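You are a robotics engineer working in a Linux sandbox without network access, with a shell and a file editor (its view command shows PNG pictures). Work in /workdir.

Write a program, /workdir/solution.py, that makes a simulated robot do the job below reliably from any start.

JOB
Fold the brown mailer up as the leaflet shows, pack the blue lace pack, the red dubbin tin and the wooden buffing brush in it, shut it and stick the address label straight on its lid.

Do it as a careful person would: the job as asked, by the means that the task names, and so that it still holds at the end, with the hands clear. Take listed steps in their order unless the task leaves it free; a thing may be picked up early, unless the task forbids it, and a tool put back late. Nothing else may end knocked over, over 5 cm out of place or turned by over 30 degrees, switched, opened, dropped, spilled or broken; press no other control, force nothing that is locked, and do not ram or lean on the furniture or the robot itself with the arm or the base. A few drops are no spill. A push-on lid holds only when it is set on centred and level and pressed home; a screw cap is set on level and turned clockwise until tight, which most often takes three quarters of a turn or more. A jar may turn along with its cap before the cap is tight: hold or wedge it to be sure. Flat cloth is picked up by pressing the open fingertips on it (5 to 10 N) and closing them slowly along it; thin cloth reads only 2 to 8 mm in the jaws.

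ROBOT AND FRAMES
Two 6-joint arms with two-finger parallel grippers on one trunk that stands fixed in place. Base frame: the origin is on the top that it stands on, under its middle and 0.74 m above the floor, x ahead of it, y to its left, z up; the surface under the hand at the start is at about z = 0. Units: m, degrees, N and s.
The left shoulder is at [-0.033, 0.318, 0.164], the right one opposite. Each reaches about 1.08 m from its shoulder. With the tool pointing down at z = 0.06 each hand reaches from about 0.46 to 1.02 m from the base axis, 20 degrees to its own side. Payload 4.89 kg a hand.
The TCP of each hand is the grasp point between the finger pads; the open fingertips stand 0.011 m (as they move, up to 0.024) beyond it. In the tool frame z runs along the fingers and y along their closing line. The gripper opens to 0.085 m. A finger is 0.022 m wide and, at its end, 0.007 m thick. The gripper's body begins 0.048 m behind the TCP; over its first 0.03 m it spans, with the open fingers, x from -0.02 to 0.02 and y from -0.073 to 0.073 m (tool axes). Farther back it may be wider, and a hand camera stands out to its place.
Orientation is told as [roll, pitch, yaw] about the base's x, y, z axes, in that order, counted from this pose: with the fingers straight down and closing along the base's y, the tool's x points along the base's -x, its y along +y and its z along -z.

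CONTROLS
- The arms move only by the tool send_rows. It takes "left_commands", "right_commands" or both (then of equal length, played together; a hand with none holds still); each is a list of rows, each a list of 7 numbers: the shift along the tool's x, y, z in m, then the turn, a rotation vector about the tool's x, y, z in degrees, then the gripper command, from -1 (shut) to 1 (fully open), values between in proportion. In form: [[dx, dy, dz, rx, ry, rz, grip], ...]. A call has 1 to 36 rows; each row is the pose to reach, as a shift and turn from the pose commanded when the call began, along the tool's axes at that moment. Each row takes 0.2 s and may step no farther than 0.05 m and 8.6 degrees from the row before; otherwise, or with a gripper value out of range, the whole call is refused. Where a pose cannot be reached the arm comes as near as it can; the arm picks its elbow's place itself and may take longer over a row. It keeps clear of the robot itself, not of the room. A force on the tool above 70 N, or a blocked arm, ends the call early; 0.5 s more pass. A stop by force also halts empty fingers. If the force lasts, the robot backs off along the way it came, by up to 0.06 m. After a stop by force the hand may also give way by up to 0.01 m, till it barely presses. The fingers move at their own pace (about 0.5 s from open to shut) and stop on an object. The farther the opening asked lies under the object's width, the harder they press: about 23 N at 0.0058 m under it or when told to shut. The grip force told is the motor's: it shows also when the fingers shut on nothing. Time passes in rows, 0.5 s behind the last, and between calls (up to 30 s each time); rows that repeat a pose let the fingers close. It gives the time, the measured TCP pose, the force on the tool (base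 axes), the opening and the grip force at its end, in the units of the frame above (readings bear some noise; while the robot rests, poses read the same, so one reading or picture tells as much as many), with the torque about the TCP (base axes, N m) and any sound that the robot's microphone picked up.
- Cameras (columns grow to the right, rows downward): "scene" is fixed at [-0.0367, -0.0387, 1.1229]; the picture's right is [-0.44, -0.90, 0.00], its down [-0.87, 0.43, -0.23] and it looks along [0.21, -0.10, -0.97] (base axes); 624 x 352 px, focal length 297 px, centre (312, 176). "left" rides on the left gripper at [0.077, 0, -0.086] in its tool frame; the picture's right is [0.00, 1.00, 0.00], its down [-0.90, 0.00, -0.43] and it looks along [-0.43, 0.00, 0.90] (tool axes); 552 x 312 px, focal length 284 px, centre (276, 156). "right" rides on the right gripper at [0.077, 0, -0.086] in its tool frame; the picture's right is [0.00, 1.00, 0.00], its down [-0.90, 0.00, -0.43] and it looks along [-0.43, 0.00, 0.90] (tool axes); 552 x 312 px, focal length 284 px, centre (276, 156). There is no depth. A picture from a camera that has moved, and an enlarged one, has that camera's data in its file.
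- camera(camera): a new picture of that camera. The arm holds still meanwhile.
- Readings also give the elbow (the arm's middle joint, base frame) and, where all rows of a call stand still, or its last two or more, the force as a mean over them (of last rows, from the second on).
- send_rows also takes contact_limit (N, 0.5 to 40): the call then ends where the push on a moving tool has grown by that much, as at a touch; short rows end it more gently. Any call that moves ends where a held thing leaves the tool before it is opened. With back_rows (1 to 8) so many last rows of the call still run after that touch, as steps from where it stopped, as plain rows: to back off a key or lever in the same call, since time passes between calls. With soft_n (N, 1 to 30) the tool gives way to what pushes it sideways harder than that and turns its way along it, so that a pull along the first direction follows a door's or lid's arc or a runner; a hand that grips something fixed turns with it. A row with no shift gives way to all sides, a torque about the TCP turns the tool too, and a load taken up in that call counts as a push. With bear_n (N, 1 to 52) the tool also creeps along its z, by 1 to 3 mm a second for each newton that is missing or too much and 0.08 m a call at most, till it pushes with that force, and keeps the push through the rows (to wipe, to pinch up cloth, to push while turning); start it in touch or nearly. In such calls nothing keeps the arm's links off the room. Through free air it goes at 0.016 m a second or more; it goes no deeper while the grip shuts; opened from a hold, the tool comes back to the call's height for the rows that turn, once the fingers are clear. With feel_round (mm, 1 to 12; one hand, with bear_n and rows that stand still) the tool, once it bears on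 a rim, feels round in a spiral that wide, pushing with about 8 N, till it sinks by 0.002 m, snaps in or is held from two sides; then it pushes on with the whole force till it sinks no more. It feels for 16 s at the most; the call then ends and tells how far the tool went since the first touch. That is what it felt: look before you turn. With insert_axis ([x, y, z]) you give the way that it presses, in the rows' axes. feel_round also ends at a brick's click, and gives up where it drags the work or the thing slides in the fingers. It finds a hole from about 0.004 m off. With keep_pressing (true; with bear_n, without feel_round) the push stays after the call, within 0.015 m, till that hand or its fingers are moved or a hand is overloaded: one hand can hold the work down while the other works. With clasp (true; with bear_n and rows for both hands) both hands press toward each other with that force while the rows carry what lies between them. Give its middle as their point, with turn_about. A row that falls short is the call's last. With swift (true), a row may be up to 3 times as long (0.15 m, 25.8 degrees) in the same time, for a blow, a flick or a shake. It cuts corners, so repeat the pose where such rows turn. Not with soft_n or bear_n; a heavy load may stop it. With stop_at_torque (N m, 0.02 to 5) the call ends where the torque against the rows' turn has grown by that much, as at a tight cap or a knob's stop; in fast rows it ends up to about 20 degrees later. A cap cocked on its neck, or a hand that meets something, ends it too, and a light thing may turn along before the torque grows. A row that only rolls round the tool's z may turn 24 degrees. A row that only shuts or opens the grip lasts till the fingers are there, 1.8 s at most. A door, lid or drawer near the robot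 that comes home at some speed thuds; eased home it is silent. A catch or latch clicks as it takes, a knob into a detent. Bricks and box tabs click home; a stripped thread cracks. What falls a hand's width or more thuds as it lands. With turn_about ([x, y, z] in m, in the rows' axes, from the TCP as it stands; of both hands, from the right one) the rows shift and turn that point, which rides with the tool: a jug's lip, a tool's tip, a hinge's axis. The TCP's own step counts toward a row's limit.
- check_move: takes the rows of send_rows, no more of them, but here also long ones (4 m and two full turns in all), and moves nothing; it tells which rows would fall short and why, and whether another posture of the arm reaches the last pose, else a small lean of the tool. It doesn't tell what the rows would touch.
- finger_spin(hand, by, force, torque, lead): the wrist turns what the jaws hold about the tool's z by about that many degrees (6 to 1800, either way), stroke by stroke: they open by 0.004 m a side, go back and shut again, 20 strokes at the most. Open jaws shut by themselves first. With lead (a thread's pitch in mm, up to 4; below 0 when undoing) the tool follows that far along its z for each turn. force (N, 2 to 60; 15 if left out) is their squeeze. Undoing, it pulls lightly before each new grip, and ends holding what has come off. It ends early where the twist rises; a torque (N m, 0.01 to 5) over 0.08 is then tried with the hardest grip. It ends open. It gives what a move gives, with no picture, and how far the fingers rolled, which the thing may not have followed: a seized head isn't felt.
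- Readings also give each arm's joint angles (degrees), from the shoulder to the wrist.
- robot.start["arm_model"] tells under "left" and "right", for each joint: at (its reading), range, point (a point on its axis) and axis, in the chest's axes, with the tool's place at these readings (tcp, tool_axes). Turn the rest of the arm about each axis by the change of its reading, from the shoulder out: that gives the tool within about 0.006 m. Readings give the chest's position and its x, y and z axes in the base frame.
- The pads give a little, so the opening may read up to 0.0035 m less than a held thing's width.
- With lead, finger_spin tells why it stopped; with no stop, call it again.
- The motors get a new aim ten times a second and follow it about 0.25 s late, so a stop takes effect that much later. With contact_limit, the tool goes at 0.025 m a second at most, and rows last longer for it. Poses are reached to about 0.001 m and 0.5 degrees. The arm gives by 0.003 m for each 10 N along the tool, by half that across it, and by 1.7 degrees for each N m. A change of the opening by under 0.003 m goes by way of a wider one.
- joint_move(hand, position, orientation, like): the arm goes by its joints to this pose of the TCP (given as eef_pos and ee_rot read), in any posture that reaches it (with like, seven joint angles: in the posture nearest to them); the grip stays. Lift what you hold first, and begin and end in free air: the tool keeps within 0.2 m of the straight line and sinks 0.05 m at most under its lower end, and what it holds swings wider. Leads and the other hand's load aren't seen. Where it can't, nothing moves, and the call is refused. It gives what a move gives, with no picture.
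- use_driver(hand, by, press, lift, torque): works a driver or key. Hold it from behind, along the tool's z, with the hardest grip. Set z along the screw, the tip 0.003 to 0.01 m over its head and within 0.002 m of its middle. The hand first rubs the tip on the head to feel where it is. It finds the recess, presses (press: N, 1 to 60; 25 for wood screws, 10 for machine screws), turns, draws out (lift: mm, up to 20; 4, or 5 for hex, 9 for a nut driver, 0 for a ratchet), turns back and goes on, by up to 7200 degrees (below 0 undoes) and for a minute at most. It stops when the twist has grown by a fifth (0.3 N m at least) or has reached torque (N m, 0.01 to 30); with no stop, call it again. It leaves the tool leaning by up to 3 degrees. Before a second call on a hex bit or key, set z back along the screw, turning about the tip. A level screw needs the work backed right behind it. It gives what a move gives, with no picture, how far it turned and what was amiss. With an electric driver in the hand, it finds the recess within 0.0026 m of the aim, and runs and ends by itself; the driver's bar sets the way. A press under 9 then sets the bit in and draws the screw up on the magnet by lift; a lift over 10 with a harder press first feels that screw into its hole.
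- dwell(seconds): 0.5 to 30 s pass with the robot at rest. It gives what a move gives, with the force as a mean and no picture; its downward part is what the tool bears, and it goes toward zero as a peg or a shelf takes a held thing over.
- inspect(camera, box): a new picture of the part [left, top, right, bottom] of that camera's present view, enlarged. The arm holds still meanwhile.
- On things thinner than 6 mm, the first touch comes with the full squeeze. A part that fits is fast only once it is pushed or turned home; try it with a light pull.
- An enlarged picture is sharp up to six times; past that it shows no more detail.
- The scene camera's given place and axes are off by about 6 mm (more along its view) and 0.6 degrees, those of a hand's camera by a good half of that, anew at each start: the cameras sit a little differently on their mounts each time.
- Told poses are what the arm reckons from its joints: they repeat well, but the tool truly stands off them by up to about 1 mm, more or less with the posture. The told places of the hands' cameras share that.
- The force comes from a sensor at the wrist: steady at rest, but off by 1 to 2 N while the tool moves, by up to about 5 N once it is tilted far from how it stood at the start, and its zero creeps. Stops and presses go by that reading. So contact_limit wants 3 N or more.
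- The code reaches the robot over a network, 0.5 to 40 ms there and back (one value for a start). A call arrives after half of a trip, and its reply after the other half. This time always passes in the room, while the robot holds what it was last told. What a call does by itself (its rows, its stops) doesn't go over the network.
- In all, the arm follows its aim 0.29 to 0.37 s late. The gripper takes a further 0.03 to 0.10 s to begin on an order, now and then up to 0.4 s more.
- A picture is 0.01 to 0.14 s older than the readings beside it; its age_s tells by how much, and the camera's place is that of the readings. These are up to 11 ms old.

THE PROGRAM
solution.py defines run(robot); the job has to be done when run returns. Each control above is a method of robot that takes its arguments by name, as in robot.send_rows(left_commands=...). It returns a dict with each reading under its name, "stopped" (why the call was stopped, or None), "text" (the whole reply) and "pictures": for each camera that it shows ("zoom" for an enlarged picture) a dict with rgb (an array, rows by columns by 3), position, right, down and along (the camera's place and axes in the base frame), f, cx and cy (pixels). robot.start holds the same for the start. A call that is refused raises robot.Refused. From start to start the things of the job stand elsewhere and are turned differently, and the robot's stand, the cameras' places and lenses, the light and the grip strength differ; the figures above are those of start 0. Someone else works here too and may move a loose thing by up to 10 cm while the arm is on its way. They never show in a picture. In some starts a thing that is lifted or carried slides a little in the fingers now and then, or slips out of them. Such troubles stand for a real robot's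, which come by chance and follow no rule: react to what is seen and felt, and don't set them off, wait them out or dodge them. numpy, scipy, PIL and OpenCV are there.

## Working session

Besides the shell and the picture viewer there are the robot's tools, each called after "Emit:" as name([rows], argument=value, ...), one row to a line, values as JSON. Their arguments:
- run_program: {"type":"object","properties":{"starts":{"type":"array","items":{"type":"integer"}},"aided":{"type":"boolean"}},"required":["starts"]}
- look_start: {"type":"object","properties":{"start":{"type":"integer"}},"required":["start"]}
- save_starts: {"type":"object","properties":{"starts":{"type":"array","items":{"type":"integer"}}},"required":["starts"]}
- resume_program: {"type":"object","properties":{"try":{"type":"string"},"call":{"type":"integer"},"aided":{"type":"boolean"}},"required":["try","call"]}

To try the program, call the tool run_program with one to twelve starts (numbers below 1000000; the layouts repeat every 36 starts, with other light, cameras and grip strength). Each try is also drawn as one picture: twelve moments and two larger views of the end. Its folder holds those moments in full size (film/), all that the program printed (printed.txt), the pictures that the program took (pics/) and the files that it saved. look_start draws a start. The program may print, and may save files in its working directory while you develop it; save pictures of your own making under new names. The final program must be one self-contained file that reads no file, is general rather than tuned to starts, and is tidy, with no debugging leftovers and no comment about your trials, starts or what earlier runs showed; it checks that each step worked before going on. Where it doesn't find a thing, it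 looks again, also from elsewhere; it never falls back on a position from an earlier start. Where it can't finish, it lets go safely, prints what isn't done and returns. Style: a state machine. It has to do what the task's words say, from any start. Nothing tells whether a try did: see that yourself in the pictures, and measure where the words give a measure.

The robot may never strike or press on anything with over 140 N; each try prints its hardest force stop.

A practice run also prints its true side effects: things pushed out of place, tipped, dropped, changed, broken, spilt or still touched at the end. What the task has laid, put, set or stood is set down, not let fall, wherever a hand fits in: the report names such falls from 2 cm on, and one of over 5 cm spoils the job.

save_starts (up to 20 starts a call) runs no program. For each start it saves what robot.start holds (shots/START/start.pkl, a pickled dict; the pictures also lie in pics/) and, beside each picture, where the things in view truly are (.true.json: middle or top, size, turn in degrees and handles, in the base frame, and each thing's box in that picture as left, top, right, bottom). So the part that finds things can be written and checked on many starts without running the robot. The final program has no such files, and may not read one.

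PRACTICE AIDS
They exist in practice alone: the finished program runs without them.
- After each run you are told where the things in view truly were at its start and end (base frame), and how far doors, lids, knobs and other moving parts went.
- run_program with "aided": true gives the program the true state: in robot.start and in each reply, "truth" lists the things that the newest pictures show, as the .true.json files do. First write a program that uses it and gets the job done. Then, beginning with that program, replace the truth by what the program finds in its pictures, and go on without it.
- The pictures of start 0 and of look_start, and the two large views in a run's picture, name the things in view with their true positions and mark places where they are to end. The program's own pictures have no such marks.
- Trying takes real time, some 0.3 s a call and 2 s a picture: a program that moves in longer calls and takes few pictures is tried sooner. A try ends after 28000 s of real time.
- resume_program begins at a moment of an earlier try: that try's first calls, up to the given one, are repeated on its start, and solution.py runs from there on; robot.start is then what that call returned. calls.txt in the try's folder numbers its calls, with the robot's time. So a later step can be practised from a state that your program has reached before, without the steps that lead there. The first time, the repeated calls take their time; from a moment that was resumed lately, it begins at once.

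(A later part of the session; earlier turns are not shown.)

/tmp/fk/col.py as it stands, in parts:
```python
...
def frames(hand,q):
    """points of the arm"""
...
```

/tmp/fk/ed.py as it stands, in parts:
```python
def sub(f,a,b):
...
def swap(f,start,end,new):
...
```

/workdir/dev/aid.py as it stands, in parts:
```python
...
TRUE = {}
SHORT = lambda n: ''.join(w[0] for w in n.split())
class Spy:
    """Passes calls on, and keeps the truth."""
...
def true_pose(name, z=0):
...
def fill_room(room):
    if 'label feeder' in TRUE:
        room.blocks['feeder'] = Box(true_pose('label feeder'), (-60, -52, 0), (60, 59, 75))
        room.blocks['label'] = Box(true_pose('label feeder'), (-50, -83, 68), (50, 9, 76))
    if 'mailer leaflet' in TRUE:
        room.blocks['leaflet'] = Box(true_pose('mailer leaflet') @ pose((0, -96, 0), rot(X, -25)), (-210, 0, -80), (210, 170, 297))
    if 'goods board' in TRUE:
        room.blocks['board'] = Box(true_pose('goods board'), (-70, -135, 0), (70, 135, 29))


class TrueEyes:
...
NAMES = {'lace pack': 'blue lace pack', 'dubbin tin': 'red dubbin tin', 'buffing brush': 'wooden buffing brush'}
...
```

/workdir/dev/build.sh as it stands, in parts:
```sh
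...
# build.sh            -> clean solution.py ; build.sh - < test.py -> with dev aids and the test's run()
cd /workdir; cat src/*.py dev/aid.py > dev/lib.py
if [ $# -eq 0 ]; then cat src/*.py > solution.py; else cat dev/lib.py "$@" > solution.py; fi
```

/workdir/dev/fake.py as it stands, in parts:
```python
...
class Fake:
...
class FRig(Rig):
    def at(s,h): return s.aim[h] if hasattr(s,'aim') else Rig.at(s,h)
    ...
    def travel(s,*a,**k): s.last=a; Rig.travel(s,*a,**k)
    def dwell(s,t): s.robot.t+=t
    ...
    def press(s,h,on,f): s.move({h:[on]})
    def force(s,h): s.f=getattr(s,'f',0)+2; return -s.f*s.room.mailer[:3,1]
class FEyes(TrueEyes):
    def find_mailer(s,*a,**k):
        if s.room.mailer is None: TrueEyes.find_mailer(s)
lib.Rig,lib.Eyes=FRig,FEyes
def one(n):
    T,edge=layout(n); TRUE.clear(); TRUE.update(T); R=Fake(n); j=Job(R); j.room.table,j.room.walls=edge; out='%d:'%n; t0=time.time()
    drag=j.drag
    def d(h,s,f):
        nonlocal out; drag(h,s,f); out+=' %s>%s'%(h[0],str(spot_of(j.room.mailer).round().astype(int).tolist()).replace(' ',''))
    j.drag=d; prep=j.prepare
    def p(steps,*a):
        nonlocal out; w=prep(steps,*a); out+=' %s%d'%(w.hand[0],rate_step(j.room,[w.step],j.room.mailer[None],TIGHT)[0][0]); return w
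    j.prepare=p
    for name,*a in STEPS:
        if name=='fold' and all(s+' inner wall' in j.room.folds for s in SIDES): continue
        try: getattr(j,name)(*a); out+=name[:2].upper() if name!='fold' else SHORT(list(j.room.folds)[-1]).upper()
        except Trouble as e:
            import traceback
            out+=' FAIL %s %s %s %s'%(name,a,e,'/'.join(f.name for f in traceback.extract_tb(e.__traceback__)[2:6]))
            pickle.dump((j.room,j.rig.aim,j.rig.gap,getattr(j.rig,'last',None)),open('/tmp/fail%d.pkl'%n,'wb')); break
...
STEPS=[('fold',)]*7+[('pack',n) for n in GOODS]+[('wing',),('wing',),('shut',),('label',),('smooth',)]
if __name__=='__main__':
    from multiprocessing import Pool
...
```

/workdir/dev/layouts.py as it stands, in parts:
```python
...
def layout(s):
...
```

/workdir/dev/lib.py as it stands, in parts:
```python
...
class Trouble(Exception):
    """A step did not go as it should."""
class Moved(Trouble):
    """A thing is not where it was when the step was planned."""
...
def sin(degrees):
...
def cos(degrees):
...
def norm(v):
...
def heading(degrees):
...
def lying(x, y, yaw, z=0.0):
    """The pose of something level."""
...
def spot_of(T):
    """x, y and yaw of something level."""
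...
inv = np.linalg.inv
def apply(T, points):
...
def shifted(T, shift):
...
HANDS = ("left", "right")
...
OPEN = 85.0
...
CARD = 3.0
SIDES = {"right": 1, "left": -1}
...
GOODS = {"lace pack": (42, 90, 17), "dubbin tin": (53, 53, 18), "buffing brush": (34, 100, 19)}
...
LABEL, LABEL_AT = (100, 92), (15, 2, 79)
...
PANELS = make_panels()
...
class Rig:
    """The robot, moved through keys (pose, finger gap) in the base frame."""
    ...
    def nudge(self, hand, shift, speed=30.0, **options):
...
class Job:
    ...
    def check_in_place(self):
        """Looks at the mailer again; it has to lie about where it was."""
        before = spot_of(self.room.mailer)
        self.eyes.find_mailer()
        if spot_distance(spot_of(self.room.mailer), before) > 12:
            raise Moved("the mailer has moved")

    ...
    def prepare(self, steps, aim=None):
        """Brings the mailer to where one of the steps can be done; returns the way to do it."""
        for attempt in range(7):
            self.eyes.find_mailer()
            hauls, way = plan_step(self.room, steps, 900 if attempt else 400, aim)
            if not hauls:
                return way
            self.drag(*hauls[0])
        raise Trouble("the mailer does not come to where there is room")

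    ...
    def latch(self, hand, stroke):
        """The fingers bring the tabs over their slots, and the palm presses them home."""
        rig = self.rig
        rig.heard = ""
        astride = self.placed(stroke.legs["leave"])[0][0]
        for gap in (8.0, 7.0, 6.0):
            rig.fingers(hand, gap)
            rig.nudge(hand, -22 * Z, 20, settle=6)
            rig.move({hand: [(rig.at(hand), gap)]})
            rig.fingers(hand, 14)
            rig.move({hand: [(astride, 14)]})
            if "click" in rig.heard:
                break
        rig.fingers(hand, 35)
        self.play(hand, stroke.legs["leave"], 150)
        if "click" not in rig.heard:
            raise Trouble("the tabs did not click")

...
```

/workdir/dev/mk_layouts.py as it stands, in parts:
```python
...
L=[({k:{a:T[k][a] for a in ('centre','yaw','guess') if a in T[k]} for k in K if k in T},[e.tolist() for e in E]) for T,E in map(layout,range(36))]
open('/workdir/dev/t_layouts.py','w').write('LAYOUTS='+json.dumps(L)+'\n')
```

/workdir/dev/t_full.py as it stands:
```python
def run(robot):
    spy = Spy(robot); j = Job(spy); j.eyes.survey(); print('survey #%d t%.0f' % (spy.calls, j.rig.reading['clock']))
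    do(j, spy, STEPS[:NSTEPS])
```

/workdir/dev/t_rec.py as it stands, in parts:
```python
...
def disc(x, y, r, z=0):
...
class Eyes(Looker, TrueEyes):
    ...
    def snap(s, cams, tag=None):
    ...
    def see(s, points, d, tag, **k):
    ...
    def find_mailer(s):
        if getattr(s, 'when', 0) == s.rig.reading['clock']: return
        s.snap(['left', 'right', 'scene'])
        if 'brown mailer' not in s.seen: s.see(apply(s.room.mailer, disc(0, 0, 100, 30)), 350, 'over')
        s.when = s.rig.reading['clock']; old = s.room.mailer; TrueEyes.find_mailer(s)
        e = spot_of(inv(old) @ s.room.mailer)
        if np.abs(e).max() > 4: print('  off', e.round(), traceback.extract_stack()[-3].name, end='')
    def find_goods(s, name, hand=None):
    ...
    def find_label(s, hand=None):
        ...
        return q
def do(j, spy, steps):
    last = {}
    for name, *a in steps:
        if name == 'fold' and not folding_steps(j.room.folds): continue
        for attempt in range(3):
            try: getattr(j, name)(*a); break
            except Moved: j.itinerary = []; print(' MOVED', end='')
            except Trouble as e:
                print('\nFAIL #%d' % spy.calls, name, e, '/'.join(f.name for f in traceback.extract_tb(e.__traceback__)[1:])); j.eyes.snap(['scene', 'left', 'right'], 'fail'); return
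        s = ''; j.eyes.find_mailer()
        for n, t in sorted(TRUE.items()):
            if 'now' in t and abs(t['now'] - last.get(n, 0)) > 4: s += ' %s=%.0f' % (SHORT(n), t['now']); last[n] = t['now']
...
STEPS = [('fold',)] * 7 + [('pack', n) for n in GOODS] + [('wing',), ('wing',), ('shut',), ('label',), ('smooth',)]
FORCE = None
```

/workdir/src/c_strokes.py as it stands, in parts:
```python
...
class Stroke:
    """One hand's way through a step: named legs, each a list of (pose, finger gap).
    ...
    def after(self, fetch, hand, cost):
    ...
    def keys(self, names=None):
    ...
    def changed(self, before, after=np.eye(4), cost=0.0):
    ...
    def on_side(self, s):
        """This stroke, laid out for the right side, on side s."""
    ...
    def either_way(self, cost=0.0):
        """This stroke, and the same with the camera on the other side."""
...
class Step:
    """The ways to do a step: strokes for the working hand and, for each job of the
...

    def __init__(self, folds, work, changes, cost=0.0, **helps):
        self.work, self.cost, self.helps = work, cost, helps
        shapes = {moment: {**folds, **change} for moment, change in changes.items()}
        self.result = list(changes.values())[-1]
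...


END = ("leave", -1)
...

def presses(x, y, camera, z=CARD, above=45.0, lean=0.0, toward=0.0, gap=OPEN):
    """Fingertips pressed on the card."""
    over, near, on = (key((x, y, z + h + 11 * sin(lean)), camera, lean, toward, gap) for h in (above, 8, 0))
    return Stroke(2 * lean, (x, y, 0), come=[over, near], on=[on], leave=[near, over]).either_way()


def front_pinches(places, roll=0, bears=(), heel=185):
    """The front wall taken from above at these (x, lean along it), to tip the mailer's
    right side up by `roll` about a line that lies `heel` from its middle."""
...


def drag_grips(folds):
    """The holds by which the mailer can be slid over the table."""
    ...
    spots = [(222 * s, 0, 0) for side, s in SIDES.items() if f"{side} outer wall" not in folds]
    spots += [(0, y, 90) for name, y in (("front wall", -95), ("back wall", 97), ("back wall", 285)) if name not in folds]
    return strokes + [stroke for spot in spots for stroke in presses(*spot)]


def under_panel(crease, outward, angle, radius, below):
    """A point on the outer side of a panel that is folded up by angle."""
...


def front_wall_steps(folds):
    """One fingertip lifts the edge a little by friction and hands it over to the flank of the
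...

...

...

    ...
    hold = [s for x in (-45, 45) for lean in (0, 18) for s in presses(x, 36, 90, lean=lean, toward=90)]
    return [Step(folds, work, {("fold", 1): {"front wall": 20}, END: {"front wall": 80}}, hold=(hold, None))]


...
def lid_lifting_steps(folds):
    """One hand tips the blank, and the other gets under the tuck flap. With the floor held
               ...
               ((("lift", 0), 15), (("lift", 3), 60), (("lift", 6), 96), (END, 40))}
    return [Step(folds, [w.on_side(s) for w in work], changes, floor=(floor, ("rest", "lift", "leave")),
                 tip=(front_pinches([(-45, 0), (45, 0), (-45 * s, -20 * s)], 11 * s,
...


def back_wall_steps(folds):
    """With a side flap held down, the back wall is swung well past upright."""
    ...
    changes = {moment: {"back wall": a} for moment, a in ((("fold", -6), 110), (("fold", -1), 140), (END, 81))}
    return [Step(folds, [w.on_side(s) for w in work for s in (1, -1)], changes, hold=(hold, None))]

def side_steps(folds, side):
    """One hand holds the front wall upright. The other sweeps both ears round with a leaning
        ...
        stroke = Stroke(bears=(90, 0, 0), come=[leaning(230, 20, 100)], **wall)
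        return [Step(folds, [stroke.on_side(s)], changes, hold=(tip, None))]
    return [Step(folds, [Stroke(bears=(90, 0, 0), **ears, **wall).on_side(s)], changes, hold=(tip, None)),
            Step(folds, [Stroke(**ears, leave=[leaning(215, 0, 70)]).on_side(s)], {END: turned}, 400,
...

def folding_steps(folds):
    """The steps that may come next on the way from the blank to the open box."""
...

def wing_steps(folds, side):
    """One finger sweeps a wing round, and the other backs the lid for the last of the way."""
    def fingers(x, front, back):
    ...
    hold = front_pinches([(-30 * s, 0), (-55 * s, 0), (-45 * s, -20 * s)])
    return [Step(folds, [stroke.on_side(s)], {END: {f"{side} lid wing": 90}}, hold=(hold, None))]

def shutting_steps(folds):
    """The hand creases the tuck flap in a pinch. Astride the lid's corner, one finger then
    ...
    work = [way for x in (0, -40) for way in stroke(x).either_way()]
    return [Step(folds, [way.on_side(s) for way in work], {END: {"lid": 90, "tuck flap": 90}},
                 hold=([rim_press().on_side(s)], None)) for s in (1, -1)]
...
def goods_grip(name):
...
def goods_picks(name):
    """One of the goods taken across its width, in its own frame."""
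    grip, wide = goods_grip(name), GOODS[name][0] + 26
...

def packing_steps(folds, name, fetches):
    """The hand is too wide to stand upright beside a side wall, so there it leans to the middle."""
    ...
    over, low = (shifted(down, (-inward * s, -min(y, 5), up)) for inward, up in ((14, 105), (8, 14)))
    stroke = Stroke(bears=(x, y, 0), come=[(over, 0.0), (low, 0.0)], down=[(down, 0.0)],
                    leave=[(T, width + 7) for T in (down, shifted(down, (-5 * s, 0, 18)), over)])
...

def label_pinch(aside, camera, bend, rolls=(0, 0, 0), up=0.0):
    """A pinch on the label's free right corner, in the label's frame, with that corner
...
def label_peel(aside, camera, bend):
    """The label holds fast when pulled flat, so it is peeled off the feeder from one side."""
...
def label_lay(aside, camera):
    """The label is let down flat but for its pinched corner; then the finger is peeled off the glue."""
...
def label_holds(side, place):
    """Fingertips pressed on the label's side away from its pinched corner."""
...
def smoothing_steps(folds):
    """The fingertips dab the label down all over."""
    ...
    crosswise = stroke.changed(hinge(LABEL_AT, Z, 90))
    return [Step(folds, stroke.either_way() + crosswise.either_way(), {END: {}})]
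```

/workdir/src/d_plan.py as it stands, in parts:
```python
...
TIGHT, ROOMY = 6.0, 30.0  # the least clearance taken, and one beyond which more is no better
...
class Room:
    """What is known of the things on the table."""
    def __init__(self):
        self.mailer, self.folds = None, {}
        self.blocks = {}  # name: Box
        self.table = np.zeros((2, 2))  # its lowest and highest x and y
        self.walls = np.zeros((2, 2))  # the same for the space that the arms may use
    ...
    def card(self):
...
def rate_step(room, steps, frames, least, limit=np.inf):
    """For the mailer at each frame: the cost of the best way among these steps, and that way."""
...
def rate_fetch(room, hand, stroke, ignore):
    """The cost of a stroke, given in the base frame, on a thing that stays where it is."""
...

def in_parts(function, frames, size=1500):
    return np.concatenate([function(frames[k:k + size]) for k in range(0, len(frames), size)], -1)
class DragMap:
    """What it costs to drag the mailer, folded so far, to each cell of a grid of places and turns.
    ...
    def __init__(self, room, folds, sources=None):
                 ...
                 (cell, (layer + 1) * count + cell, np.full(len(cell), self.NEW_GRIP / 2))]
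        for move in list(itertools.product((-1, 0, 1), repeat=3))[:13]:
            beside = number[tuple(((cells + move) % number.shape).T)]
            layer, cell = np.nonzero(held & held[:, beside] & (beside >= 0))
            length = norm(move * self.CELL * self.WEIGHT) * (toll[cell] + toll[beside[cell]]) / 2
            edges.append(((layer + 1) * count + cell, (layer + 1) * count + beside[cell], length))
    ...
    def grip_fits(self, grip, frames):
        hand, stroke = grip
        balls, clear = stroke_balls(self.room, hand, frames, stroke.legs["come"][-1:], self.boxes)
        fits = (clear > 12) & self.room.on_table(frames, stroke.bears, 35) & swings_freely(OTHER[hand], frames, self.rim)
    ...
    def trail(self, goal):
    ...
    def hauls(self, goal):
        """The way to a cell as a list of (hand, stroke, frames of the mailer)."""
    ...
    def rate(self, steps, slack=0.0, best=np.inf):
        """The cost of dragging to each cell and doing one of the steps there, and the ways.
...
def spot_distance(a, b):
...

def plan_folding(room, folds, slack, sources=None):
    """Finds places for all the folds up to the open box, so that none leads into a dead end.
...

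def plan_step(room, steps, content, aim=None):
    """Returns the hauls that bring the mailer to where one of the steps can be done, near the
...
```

```bash
cd /workdir; python - <<'E'
import pickle
s=pickle.load(open('shots/0/start.pkl','rb'))
print([j['range'] for j in s['arm_model']['right']['joints']] if 'joints' in s['arm_model']['right'] else s['arm_model']['right'])
import sys; sys.path.insert(0,'dev')
from ed import *
C='src/c_strokes.py'
swap(C,'def drag_grips','def under_panel','''def drag_grips(done):
    """The holds by which the mailer can be slid over the table. Pressed fingers take the card along
    when they lean onto their pads, and turn it only from a panel's short edge."""
    if "lid" in done:
        return [presses(0, 0, camera, 78, lean=26, toward=camera + 180, gap=60)[0] for camera in range(0, 360, 90)]
    strokes = front_pinches([(-60, 0), (60, 0)]) if "front wall" in done else []
    for side, s in SIDES.items():
        for name, x, y, camera, gap in (("front wall", 98, -95, 0, 62), ("back wall", 98, 98, 0, 68),
                                        (f"{side} outer wall", 222, -43, 90, 58)):
            if name not in done:
                strokes += [presses(x, y, camera + turn, lean=26, toward=camera + turn + 180, gap=gap)[0].on_side(s)
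                            for turn in (0, 180)]
    return strokes


''')
swap(C,'def presses(','def front_pinches','''def presses(x, y, camera, z=CARD, above=45.0, lean=0.0, toward=0.0, gap=OPEN):
    """Fingertips pressed on the card."""
    tip = np.array([x, y, z]) + bool(lean) * 11 * (sin(lean) * Z - cos(lean) * heading(toward))
    over, near, on = (key(tip + h * Z, camera, lean, toward, gap) for h in (above, 8, 0))
    return Stroke(2 * lean, (x, y, 0), come=[over, near], on=[on], leave=[near, over]).either_way()


''')
sub(C,'''    def __init__(self, folds, work, changes, cost=0.0, **helps):
        self.work, self.cost, self.helps = work, cost, helps''','''    def __init__(self, name, folds, work, changes, cost=0.0, **helps):
        self.name, self.work, self.cost, self.helps = name, work, cost, helps''')
sub(C,'Step(folds, work, {("fold", 1)','Step("front wall", folds, work, {("fold", 1)')
sub(C,'Step(folds, [w.on_side(s) for w in work], changes, floor','Step("lift lid", folds, [w.on_side(s) for w in work], changes, floor')
sub(C,'Step(folds, [w.on_side(s) for w in work for s','Step("back wall", folds, [w.on_side(s) for w in work for s')
sub(C,'Step(folds, [stroke.on_side(s)], changes,','Step("side", folds, [stroke.on_side(s)], changes,')
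sub(C,'Step(folds, [Stroke(','Step("side", folds, [Stroke(')
sub(C,'Step(folds, [stroke.on_side(s)], {END: {f"{side} lid','Step("wing", folds, [stroke.on_side(s)], {END: {f"{side} lid')
sub(C,'Step(folds, [way.on_side(s)','Step("shut", folds, [way.on_side(s)')
sub(C,'Step(folds, stroke.either_way() + crosswise.either_way(), {END: {}})','Step("smooth", folds, stroke.either_way() + crosswise.either_way(), {END: {"smoothing": True}})')
sub(C,'def packing_steps(folds, name, fetches):','def goods_placing(name):')
swap(C,'    stroke = Stroke(bears=(x, y, 0), come=[(over','def label_pinch','''    return Stroke(bears=(x, y, 0), come=[(over, 0.0), (low, 0.0)], down=[(down, 0.0)],
                  leave=[(T, width + 7) for T in (down, shifted(down, (-5 * s, 0, 18)), over)])


''')
swap(C,'''    """One of the goods taken across''','def goods_placing','''    """One of the goods taken across its width, in its own frame. Taken a little askew, it turns into line."""
    grip, wide = goods_grip(name), GOODS[name][0] + 26
    stroke = Stroke(come=[(shifted(grip, 70 * Z), wide), (grip, wide)], lift=[(shifted(grip, 55 * Z), 0.0)])
    if name == "dubbin tin":
        return [stroke.changed(lying(0, 0, turn)) for turn in range(0, 360, 30)]
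    return [stroke.changed(lying(0, 0, turn + askew), cost=8 * abs(askew)) for turn in (0, 180) for askew in (0, -12, 12)]


''')
swap(C,'def folding_steps','def wing_steps','')
D='src/d_plan.py'
sub(D,'def in_parts(','''def folding_steps(room, folds):
    """The steps that may come next on the way from the blank to the open box."""
    if "front wall" not in folds:
        return front_wall_steps(folds)
    if "back wall" not in folds:
        return lid_lifting_steps(folds)
    if folds["back wall"] < 60:
        return back_wall_steps(folds)
    return [step for side in SIDES if f"{side} inner wall" not in folds for step in side_steps(folds, side)]


def packing_steps(room, folds):
    """The step that packs the next of the goods."""
    for name in GOODS:
        if name not in folds:
            picks = [stroke.changed(room.goods[name]) for stroke in goods_picks(name)]
            fetches = [min(((pick, hand, rate_fetch(room, hand, pick, ("board", name))) for pick in picks),
                           key=lambda fetch: fetch[2]) for hand in HANDS]
            return [Step("pack", folds, [goods_placing(name).after(*fetch) for fetch in fetches], {END: {name: True}})]
    return []


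def label_steps(room, folds):
    """The label may be taken by either free corner, and read from the front or else from the back."""
    steps = []
    for s in (1, -1):
        options = []
        for hand, aside, camera, bend in itertools.product(HANDS, (0, 30, -25, 60), (90, -90), (12, 35)):
            peel = label_peel(aside, camera, bend).on_side(s).changed(room.label)
            options.append((rate_fetch(room, hand, peel, ("label", "feeder")), hand, peel, aside, camera))
        for turn in (0, 180):
            goal = lying(*LABEL_AT[:2], turn, LABEL_AT[2])
            lays = [label_lay(aside, camera).on_side(s).changed(goal).after(peel, hand, cost)
                    for cost, hand, peel, aside, camera in sorted(options, key=lambda option: option[0])[:6]]
            steps.append(Step("label", folds, lays, {END: {"label": True}}, 4 * turn,
                              hold=(label_holds(s, goal), ("free", "leave"))))
    return steps


def closing_steps(room, folds):
    """The steps that may come next on the way from the packed box to the labelled parcel."""
    wings = [step for side in SIDES if f"{side} lid wing" not in folds for step in wing_steps(folds, side)]
    if wings or "lid" not in folds:
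        return wings or shutting_steps(folds)
    if "label" not in folds:
        return label_steps(room, folds)
    return [] if "smoothing" in folds else smoothing_steps(folds)


def in_parts(''')
swap(D,'def plan_folding','def plan_step','''def plan_ahead(room, next_steps, folds, slack, sources=None):
    """Finds places for all the steps of a stage, so that none leads into a dead end.
    Returns the cell set out from and a list of (a step's result, its spot), or None."""
    groups = [list(group) for _, group in itertools.groupby(next_steps(room, folds), lambda step: step.result)]
    if not groups:
        return sources.argmin(), []
    drags = DragMap(room, folds, sources)
    options = []
    for steps in groups:
        best = min((costs.min() for costs, _ in options), default=np.inf)
        options.append((drags.rate(steps, slack, best)[0], steps[0].result))
    for costs, result in sorted(options, key=lambda option: option[0].min()):
        found = np.isfinite(costs.min()) and plan_ahead(room, next_steps, {**folds, **result}, slack, costs)
        if found:
            return drags.trail(found[0])[0], [(result, drags.spots[found[0]])] + found[1]
    return None


''')
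sub(D,'''        self.blocks = {}  # name: Box
''','''        self.goods, self.label = {}, None
        self.blocks = {}  # name: Box
''')
sub(D,'''        for move in list(itertools.product((-1, 0, 1), repeat=3))[:13]:
''','''        unsure = np.array([1.6 if "on" in stroke.legs else 1.0 for _, stroke in self.grips])
        moves = list(itertools.product((-1, 0, 1), (-1, 0, 1), (0,) if "lid" in folds else (-1, 0, 1)))
        for move in moves[:len(moves) // 2]:
''')
sub(D,'length = norm(move * self.CELL * self.WEIGHT) *','length = norm(move * self.CELL * self.WEIGHT) * unsure[layer] *')
sub(D,'''stroke.legs["come"][-1:], self.boxes)''','''stroke.legs["come"][-1:], self.boxes)''')
sub('dev/aid.py','''    if 'goods board' in TRUE:''','''    room.label = TrueEyes.find_label(None)
    for n in NAMES:
        if n not in room.folds: room.goods[n] = TrueEyes.find_goods(None, n)
    if 'goods board' in TRUE:''')
E
cat > src/g_job.py <<'E'


# --------------------------------------------------------------------------
# The job, as a state machine
# --------------------------------------------------------------------------

class Job:
    """Each state is a method that returns the next one:

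    survey -> plan -> (drag -> plan) -> one of the steps -> verify -> plan ... -> finish

    A Trouble in any of them leads to recover, and from there to plan or to give_up."""

    def __init__(self, robot):
        self.robot, self.room = robot, Room()
        self.rig = Rig(robot, self.room)
        self.eyes = Eyes(self.rig, self.room)
        self.itinerary, self.way, self.haul, self.hauls_made = [], None, None, 0
        self.steps = {"front wall": self.front_wall, "lift lid": self.lift_lid, "back wall": self.back_wall,
                      "side": self.side, "pack": self.pack, "wing": self.wing, "shut": self.shut,
                      "label": self.label, "smooth": self.smooth}

    def run(self):
        state = self.survey
        while state:
            try:
                state = state()
            except (Trouble, self.robot.Refused) as trouble:
                state = self.recover(trouble)

    # ---- Parts that the states share

    def placed(self, keys):
        return [(self.room.mailer @ T, gap) for T, gap in keys]

    def play(self, hand, keys, speed=80.0, **options):
        return self.rig.move({hand: self.placed(keys)}, speed, **options)

    def arrive(self, strokes, **options):
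        self.rig.travel({hand: self.placed(stroke.keys()) for hand, stroke in strokes.items()}, **options)

    def check_in_place(self):
        before = spot_of(self.room.mailer)
        self.eyes.find_mailer()
        if spot_distance(spot_of(self.room.mailer), before) > 12:
            raise Moved("the mailer has moved")

    def take_hold(self, hand, stroke, force=25.0):
        self.play(hand, stroke.legs["come"])
        if "on" in stroke.legs:
            self.rig.press(hand, self.placed(stroke.legs["on"])[0], force)
        else:
            self.rig.fingers(hand, 0)

    def let_go(self, hand, stroke):
        if "on" not in stroke.legs:
            self.rig.fingers(hand, stroke.legs["leave"][0][1])
        self.play(hand, stroke.legs["leave"], 150)

    def begin(self, job="hold", force=25.0):
        """Both hands come to the mailer and the helper takes hold. Returns the working hand and its legs."""
        way = self.way
        self.arrive({way.helper: way.helps[job], way.hand: way.work})
        self.check_in_place()
        self.take_hold(way.helper, way.helps[job], force)
        self.check_in_place()
        return way.hand, way.legs

    def end(self, job="hold"):
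        self.let_go(self.way.helper, self.way.helps[job])
        return self.verify

    # ---- The states

    def survey(self):
        self.eyes.survey()
        return self.plan

    def plan(self):
        room = self.room
        stage = next((steps for steps in (folding_steps, packing_steps, closing_steps) if steps(room, room.folds)), None)
        if stage is None:
            return self.finish
        self.eyes.find_mailer()
        if not self.itinerary:
            found = plan_ahead(room, stage, room.folds, 300) or plan_ahead(room, stage, room.folds, np.inf)
            self.itinerary = found[1] if found else [(None, None)]
        result, aim = self.itinerary[0]
        steps = [step for step in stage(room, room.folds) if result in (None, step.result)]
        hauls, self.way = plan_step(room, steps, 900 if self.hauls_made else 400, aim)
        if hauls:
            self.haul = hauls[0]
            return self.drag
        self.hauls_made = 0
        return self.steps[self.way.step.name]

    def drag(self):
        rig, (hand, stroke, frames) = self.rig, self.haul
        self.hauls_made += 1
        if self.hauls_made > 7:
            raise Trouble("the mailer does not come to where there is room")
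        over, gap = stroke.keys()[0]
        rig.travel({hand: [(frame @ over, gap) for frame in frames]})
        self.check_in_place()
        self.take_hold(hand, stroke, 18)
        held = inv(self.room.mailer) @ rig.aim[hand]
        rig.move({hand: [(frame @ held, rig.gap[hand]) for frame in frames[1:]]}, 90)
        self.room.mailer = frames[-1]
        self.let_go(hand, stroke)
        return self.plan

    def front_wall(self):
        rig, (hand, legs) = self.rig, self.begin(force=30)
        self.play(hand, legs["come"])
        on = self.placed(legs["on"])[0]
        rig.press(hand, on, 5)
        level = (rig.at(hand)[2, 3] - on[0][2, 3]) * Z
        for name, speed in (("lift", 12), ("fold", 50), ("leave", 100)):
            rig.move({hand: [(shifted(T, level), gap) for T, gap in self.placed(legs[name])]}, speed)
            if name == "fold":
                rig.dwell(4)
        return self.end()

    def lift_lid(self):
        (hand, legs), helper, helps = self.begin("tip"), self.way.helper, self.way.helps
        self.play(helper, helps["tip"].legs["tip"], 30)
        self.play(hand, legs["come"] + legs["rest"])
        self.play(helper, helps["tip"].legs["shut"], 30)
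        self.let_go(helper, helps["tip"])
        self.arrive({helper: helps["floor"]}, alone=True)
        self.take_hold(helper, helps["floor"])
        self.play(hand, legs["lift"], 125)
        self.rig.dwell(2)
        self.play(hand, legs["leave"], 150)
        return self.end("floor")

    def back_wall(self):
        hand, legs = self.begin()
        self.play(hand, legs["come"] + legs["fold"], 120)
        self.rig.dwell(4)
        self.play(hand, legs["leave"], 150)
        return self.end()

    def side(self):
        (hand, legs), helper, hold = self.begin(), self.way.helper, self.way.helps["hold"]
        self.play(hand, legs["come"] + legs.get("ears", []), 125)
        if "roll" not in legs:
            self.play(hand, legs["leave"], 150)
            return self.end()
        self.play(hand, legs["stand"] + legs["beside"], 130)
        self.play(helper, hold.legs["tip"], 30)
        self.play(hand, legs["under"], 125)
        self.play(helper, hold.legs["shut"], 30)
        self.play(hand, legs["lift"], 125)
        self.play(hand, legs["roll"], 40, settle=2)
        self.play(hand, legs["sink"], 40)
        self.latch(hand, legs["leave"])
        return self.end()

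    def latch(self, hand, leave):
        """The fingers bring the tabs over their slots, and the palm presses them home."""
        rig = self.rig
        rig.heard = ""
        astride = self.placed(leave)[0][0]
        for gap in (8.0, 7.0, 6.0):
            rig.fingers(hand, gap)
            rig.nudge(hand, -22 * Z, 20, settle=6)
            rig.move({hand: [(rig.at(hand), gap)]})
            rig.fingers(hand, 14)
            rig.move({hand: [(astride, 14)]})
            if "click" in rig.heard:
                break
        rig.fingers(hand, 35)
        self.play(hand, leave, 150)
        if "click" not in rig.heard:
            raise Trouble("the tabs did not click")

    def pack(self):
        rig, room, way = self.rig, self.room, self.way
        hand, legs, (name,) = way.hand, way.legs, way.step.result
        rig.travel({hand: way.work.fetch.keys() + self.placed(way.work.keys())})
        planned = room.goods[name]
        self.eyes.find_goods(name, hand)
        if spot_distance(spot_of(room.goods[name]), spot_of(planned)) > 20:
            raise Moved(f"the {name} has moved")
        pick = way.work.fetch.changed(room.goods[name] @ inv(planned)).legs
        rig.move({hand: pick["come"]}, 80)
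        rig.fingers(hand, 0)
        rig.move({hand: pick["lift"]}, 80)
        width, length, height = GOODS[name]
        load = apply(inv(goods_grip(name)), [(0, y, height / 2) for y in np.linspace(-1, 1, 3) * (length - width) / 2]), 28
        self.arrive({hand: way.work}, load=load, alone=True)
        self.eyes.find_mailer()
        self.play(hand, legs["come"], 70)
        self.play(hand, legs["down"], 25, contact_limit=8)
        rig.fingers(hand, width + 7)
        self.play(hand, legs["leave"][1:], 80)
        return self.verify

    def wing(self):
        hand, legs = self.begin()
        self.play(hand, legs["fold"], 70)
        self.rig.dwell(4)
        self.play(hand, legs["leave"], 100)
        return self.end()

    def shut(self):
        rig, (hand, legs) = self.rig, self.begin()
        self.play(hand, legs["take"], 120)
        rig.fingers(hand, 0)
        self.play(hand, legs["crease"], 40)
        rig.dwell(2)
        self.play(hand, legs["ease"], 60)
        rig.fingers(hand, 30)
        for name, speed in (("over", 120), ("guide", 45), ("close", 40)):
            self.play(hand, legs[name], speed)
        rig.dwell(4)
        self.play(hand, legs["leave"], 100)
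        return self.end()

    def label(self):
        rig, room, way = self.rig, self.room, self.way
        hand, helper, legs, planned = way.hand, way.helper, way.legs, room.label
        self.eyes.find_label()
        if spot_distance(spot_of(room.label), spot_of(planned)) > 12:
            raise Moved("the label has moved")
        peel = way.work.fetch.changed(room.label @ inv(planned))
        rig.travel({hand: peel.keys() + self.placed(way.work.keys())})
        self.eyes.find_label(hand)
        rig.move({hand: peel.legs["come"]}, 60)
        rig.fingers(hand, 0)
        rig.move({hand: peel.legs["peel"]}, 30)
        rig.move({hand: peel.legs["leave"]}, 80)
        load = apply(inv(peel.legs["come"][-1][0]) @ room.label, [(x, y, -10) for x in (-25, 25) for y in (-22, 22)]), 38
        self.arrive({hand: way.work}, load=load, alone=True)
        self.eyes.find_mailer()
        self.play(hand, legs["come"] + legs["lay"], 45, settle=2)
        self.arrive({helper: way.helps["hold"]}, alone=True)
        self.take_hold(helper, way.helps["hold"], 15)
        self.play(hand, legs["free"], 15)
        self.play(hand, legs["leave"], 25)
        return self.end()

    def smooth(self):
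        rig, hand, legs = self.rig, self.way.hand, self.way.legs
        self.arrive({hand: self.way.work})
        self.check_in_place()
        for T, gap in self.placed(legs["dabs"]):
            rig.move({hand: [(shifted(T, 14 * Z), gap)]}, 60, settle=2)
            rig.press(hand, (T, gap), 12)
            rig.move({hand: [(shifted(T, 14 * Z), gap)]})
        self.play(hand, legs["leave"])
        return self.verify

    def verify(self):
        self.room.folds.update(self.way.step.result)
        self.itinerary.pop(0)
        self.eyes.verify(self.way.step)
        return self.plan

    def finish(self):
        self.eyes.final()

    def recover(self, trouble):
        self.itinerary = []
        return self.plan if isinstance(trouble, Moved) else None
E
python - <<'E'
import sys; sys.path.insert(0,'/workdir/dev')
from ed import *
swap('dev/fake.py','class FEyes',"if __name__",'''class FEyes(TrueEyes):
    def find_mailer(s,*a,**k):
        if s.room.mailer is None: TrueEyes.find_mailer(s)
    survey=verify=final=lambda *a:0
lib.Rig,lib.Eyes=FRig,FEyes
def one(n):
    T,edge=layout(n); TRUE.clear(); TRUE.update(T); R=Fake(n); j=Job(R); j.room.table,j.room.walls=edge; out='%d:'%n; t0=time.time()
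    state=j.survey
    while state:
        name=state.__name__
        if name=='drag': out+=' %s%s%s'%(j.haul[0][0],'_' if 'on' in j.haul[1].legs else '>',str(spot_of(j.haul[2][-1]).round().astype(int).tolist()).replace(' ','')[1:-1])
        if state in j.steps.values(): out+=' %s%s%d'%(name[:2].upper(),j.way.hand[0],rate_step(j.room,[j.way.step],j.room.mailer[None],TIGHT)[0][0])
        try: state=state()
        except Trouble as e:
            import traceback
            out+=' FAIL %s %s'%(e,'/'.join(f.name for f in traceback.extract_tb(e.__traceback__)[1:5]))
            pickle.dump((j.room,j.rig.aim,j.rig.gap,getattr(j.rig,'last',None)),open('/tmp/fail%d.pkl'%n,'wb')); break
    return out+' sim %.0f cpu %.0f'%(R.t,time.time()-t0)
''')
swap('dev/t_rec.py','def do(j','FORCE = None','''    def verify(s, step):
        s.find_mailer(); out = ''; last = s.__dict__.setdefault('last', {})
        for n, t in sorted(TRUE.items()):
            if 'now' in t and abs(t['now'] - last.get(n, 0)) > 4: out += ' %s=%.0f' % (SHORT(n), t['now']); last[n] = t['now']
        for n in [NAMES[x] for x in step.result if x in NAMES] + ['address label'] * (step.name in ('label', 'smooth')):
            if n in TRUE: out += ' %s t%s' % (spot_of(inv(true_pose('brown mailer')) @ true_pose(n)).round(), TRUE[n].get('tilt'))
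        print(' #%d t%.0f %s @%s%s' % (s.rig.robot.calls, s.rig.reading['clock'], step.name, spot_of(s.room.mailer).round().astype(int), out))
        bad = [n for n, v in s.room.folds.items() if n in s.seen and n in PANELS and abs(TRUE[n]['now'] - v) > 33]
        if bad: raise Trouble('BAD %s' % bad)
    def final(s):
        s.see(apply(s.room.mailer, disc(0, 0, 80, 79)), 260, 'end')
class Job(Job):
    def recover(j, e):
        print('\\nFAIL #%d' % j.robot.calls, e, '/'.join(f.name for f in traceback.extract_tb(e.__traceback__)[1:])); j.eyes.snap(['scene', 'left', 'right'], 'fail')
        return super().recover(e)
''')
sub('dev/t_rec.py',"        s.snap(['left', 'right', 'scene'])\n","        s.snap([h for h in HANDS if norm(s.rig.aim[h][:3, 3] - s.room.mailer[:3, 3]) < 420] + ['scene'] * ('check_in_place' not in traceback.extract_stack()[-2].name))\n")
open('/workdir/dev/t_full.py','w').write('''def run(robot):
    Job(Spy(robot)).run()
''')
E
dev/build.sh; cd dev; OMP_NUM_THREADS=1 timeout 570 python fake.py 0 4 6 10 19 21 32 3 1 11
```

```text
{'at': [-88.27, -16.62, 0.0, 109.27, 92.69, 90.0, -88.27], 'range': [[-170.0, 170.0], [-95.0, 112.0], [0.0, 0.0], [2.0, 164.0], [-66.0, 273.0], [-170.0, 170.0], [-175.0, 175.0]], 'point': [[0.06, -0.42, 0.0], [0.1979, -0.4158, 0.0], [0.1979, -0.4158, 0.0], [0.0633, -0.2983, 0.4073], [0.0751, -0.6897, 0.3892], [0.2021, -0.6859, 0.3892], [0.2051, -0.7859, 0.2892]], 'axis': [[0.0, 0.0, 1.0], [0.9995, 0.0302, 0.0], [0.0, 0.0, 0.0], [0.9995, 0.0302, 0.0], [-0.9995, -0.0302, 0.0], [-0.0302, 0.9995, -0.0006], [0.0, -0.0006, -1.0]], 'slides': [False, False, False, False, False, False, False], 'tcp': [0.2051, -0.786, 0.1472], 'tool_axes': [[-1.0, -0.0001, 0.0], [-0.0001, 1.0, -0.0006], [0.0, -0.0006, -1.0]]}
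0: r_153,-173,-122 FRr203 r>193,-53,-134 LIr188 r>233,-53,-122 BAr50 l>393,267,-98 SIl192 r>393,207,82 SIl592 r>373,307,-86 SIr191 PAr96 r>373,287,-74 PAr0 PAr0 r>373,107,-98 WIl0 WIr0 SHr0 LAl225 SMl0 sim 546 cpu 59
4: l_224,-196,78 FRr106 r>284,-176,90 LIr229 r_304,-96,90 BAr69 l_384,304,78 SIl592 l_384,384,18 l>384,324,-90 SIl192 r>364,324,-90 SIr191 r>384,304,-66 PAr0 PAr0 PAr0 r>284,64,-90 WIl0 WIr14 SHl0 LAl89 SMl0 sim 565 cpu 63
6: r_289,-260,71 FRr43 r>349,-240,71 LIr143 r_349,-160,95 BAr50 l>389,260,-97 SIl192 r>389,-360,-97 SIr258 r>369,-260,-85 PAr0 PAr0 PAr0 r>369,-260,-97 WIr0 WIl209 r>349,-260,-109 SHr0 FAIL there is no room for the hands plan/plan_step sim 456 cpu 209
10: r_250,-185,82 FRr55 r>330,-145,94 LIr210 BAr53 r_330,-45,82 r>390,355,82 SIl592 l_390,415,22 l>350,355,-86 SIr321 r>390,355,-86 SIl192 PAr0 r>430,355,-74 PAr0 PAr96 WIl0 r>330,-25,-98 WIr0 SHl0 LAl64 SMl0 sim 559 cpu 74
19: l_-62,-219,-96 FRr419 r>278,-179,84 LIr225 r_298,-119,84 BAr175 r_298,-39,84 r>418,261,84 SIl592 l_438,261,132 l>398,241,-96 SIl192 SIr191 r>398,241,-72 PAr96 PAr0 PAr0 WIl0 l>258,-99,-180 WIr0 SHl50 LAl136 SMl0 sim 587 cpu 79
21: r_16,-231,6 r_136,-151,54 FRl122 r>316,-91,102 LIr461 r>316,-71,90 BAr50 r_56,-131,18 SIr466 r_16,-151,6 SIl637 r_36,-151,6 r>276,-91,-66 SIr191 PAr0 PAr0 PAr0 r>336,-111,-90 WIr0 WIl0 SHl0 LAl64 SMl0 sim 536 cpu 76
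32: r_243,198,95 FRl51 r>283,98,-49 LIl24 BAl90 SIr192 r>303,98,-121 SIl192 PAl96 PAl0 PAl0 WIl0 r>303,98,-85 WIr0 SHl0 LAl64 SMl0 sim 463 cpu 51
3: r_334,290,20 FRr65 r>314,170,-16 LIl217 l>274,210,-64 BAl165 l>314,170,-64 SIr192 r>294,170,-124 SIl197 PAl5 PAl5 PAl5 r>294,170,-100 WIl0 r>314,170,-88 WIr0 SHl0 LAl64 SMl0 sim 470 cpu 38
1: r_266,226,101 FRl43 r>286,126,-55 LIl24 BAl90 r>326,126,-55 SIr192 r>306,126,-127 SIl192 PAl0 PAl0 PAl0 WIl40 r>306,166,-67 WIr0 SHl0 LAl64 SMl0 sim 459 cpu 34
11: r_303,-163,174 FRl36 r>283,-123,-126 LIr24 BAr90 r>323,-123,-126 SIl192 r>323,-143,-66 SIr192 PAr0 PAr0 PAr0 WIr0 r>303,-143,-90 WIl0 SHr0 LAr64 SMl0 sim 445 cpu 30
```

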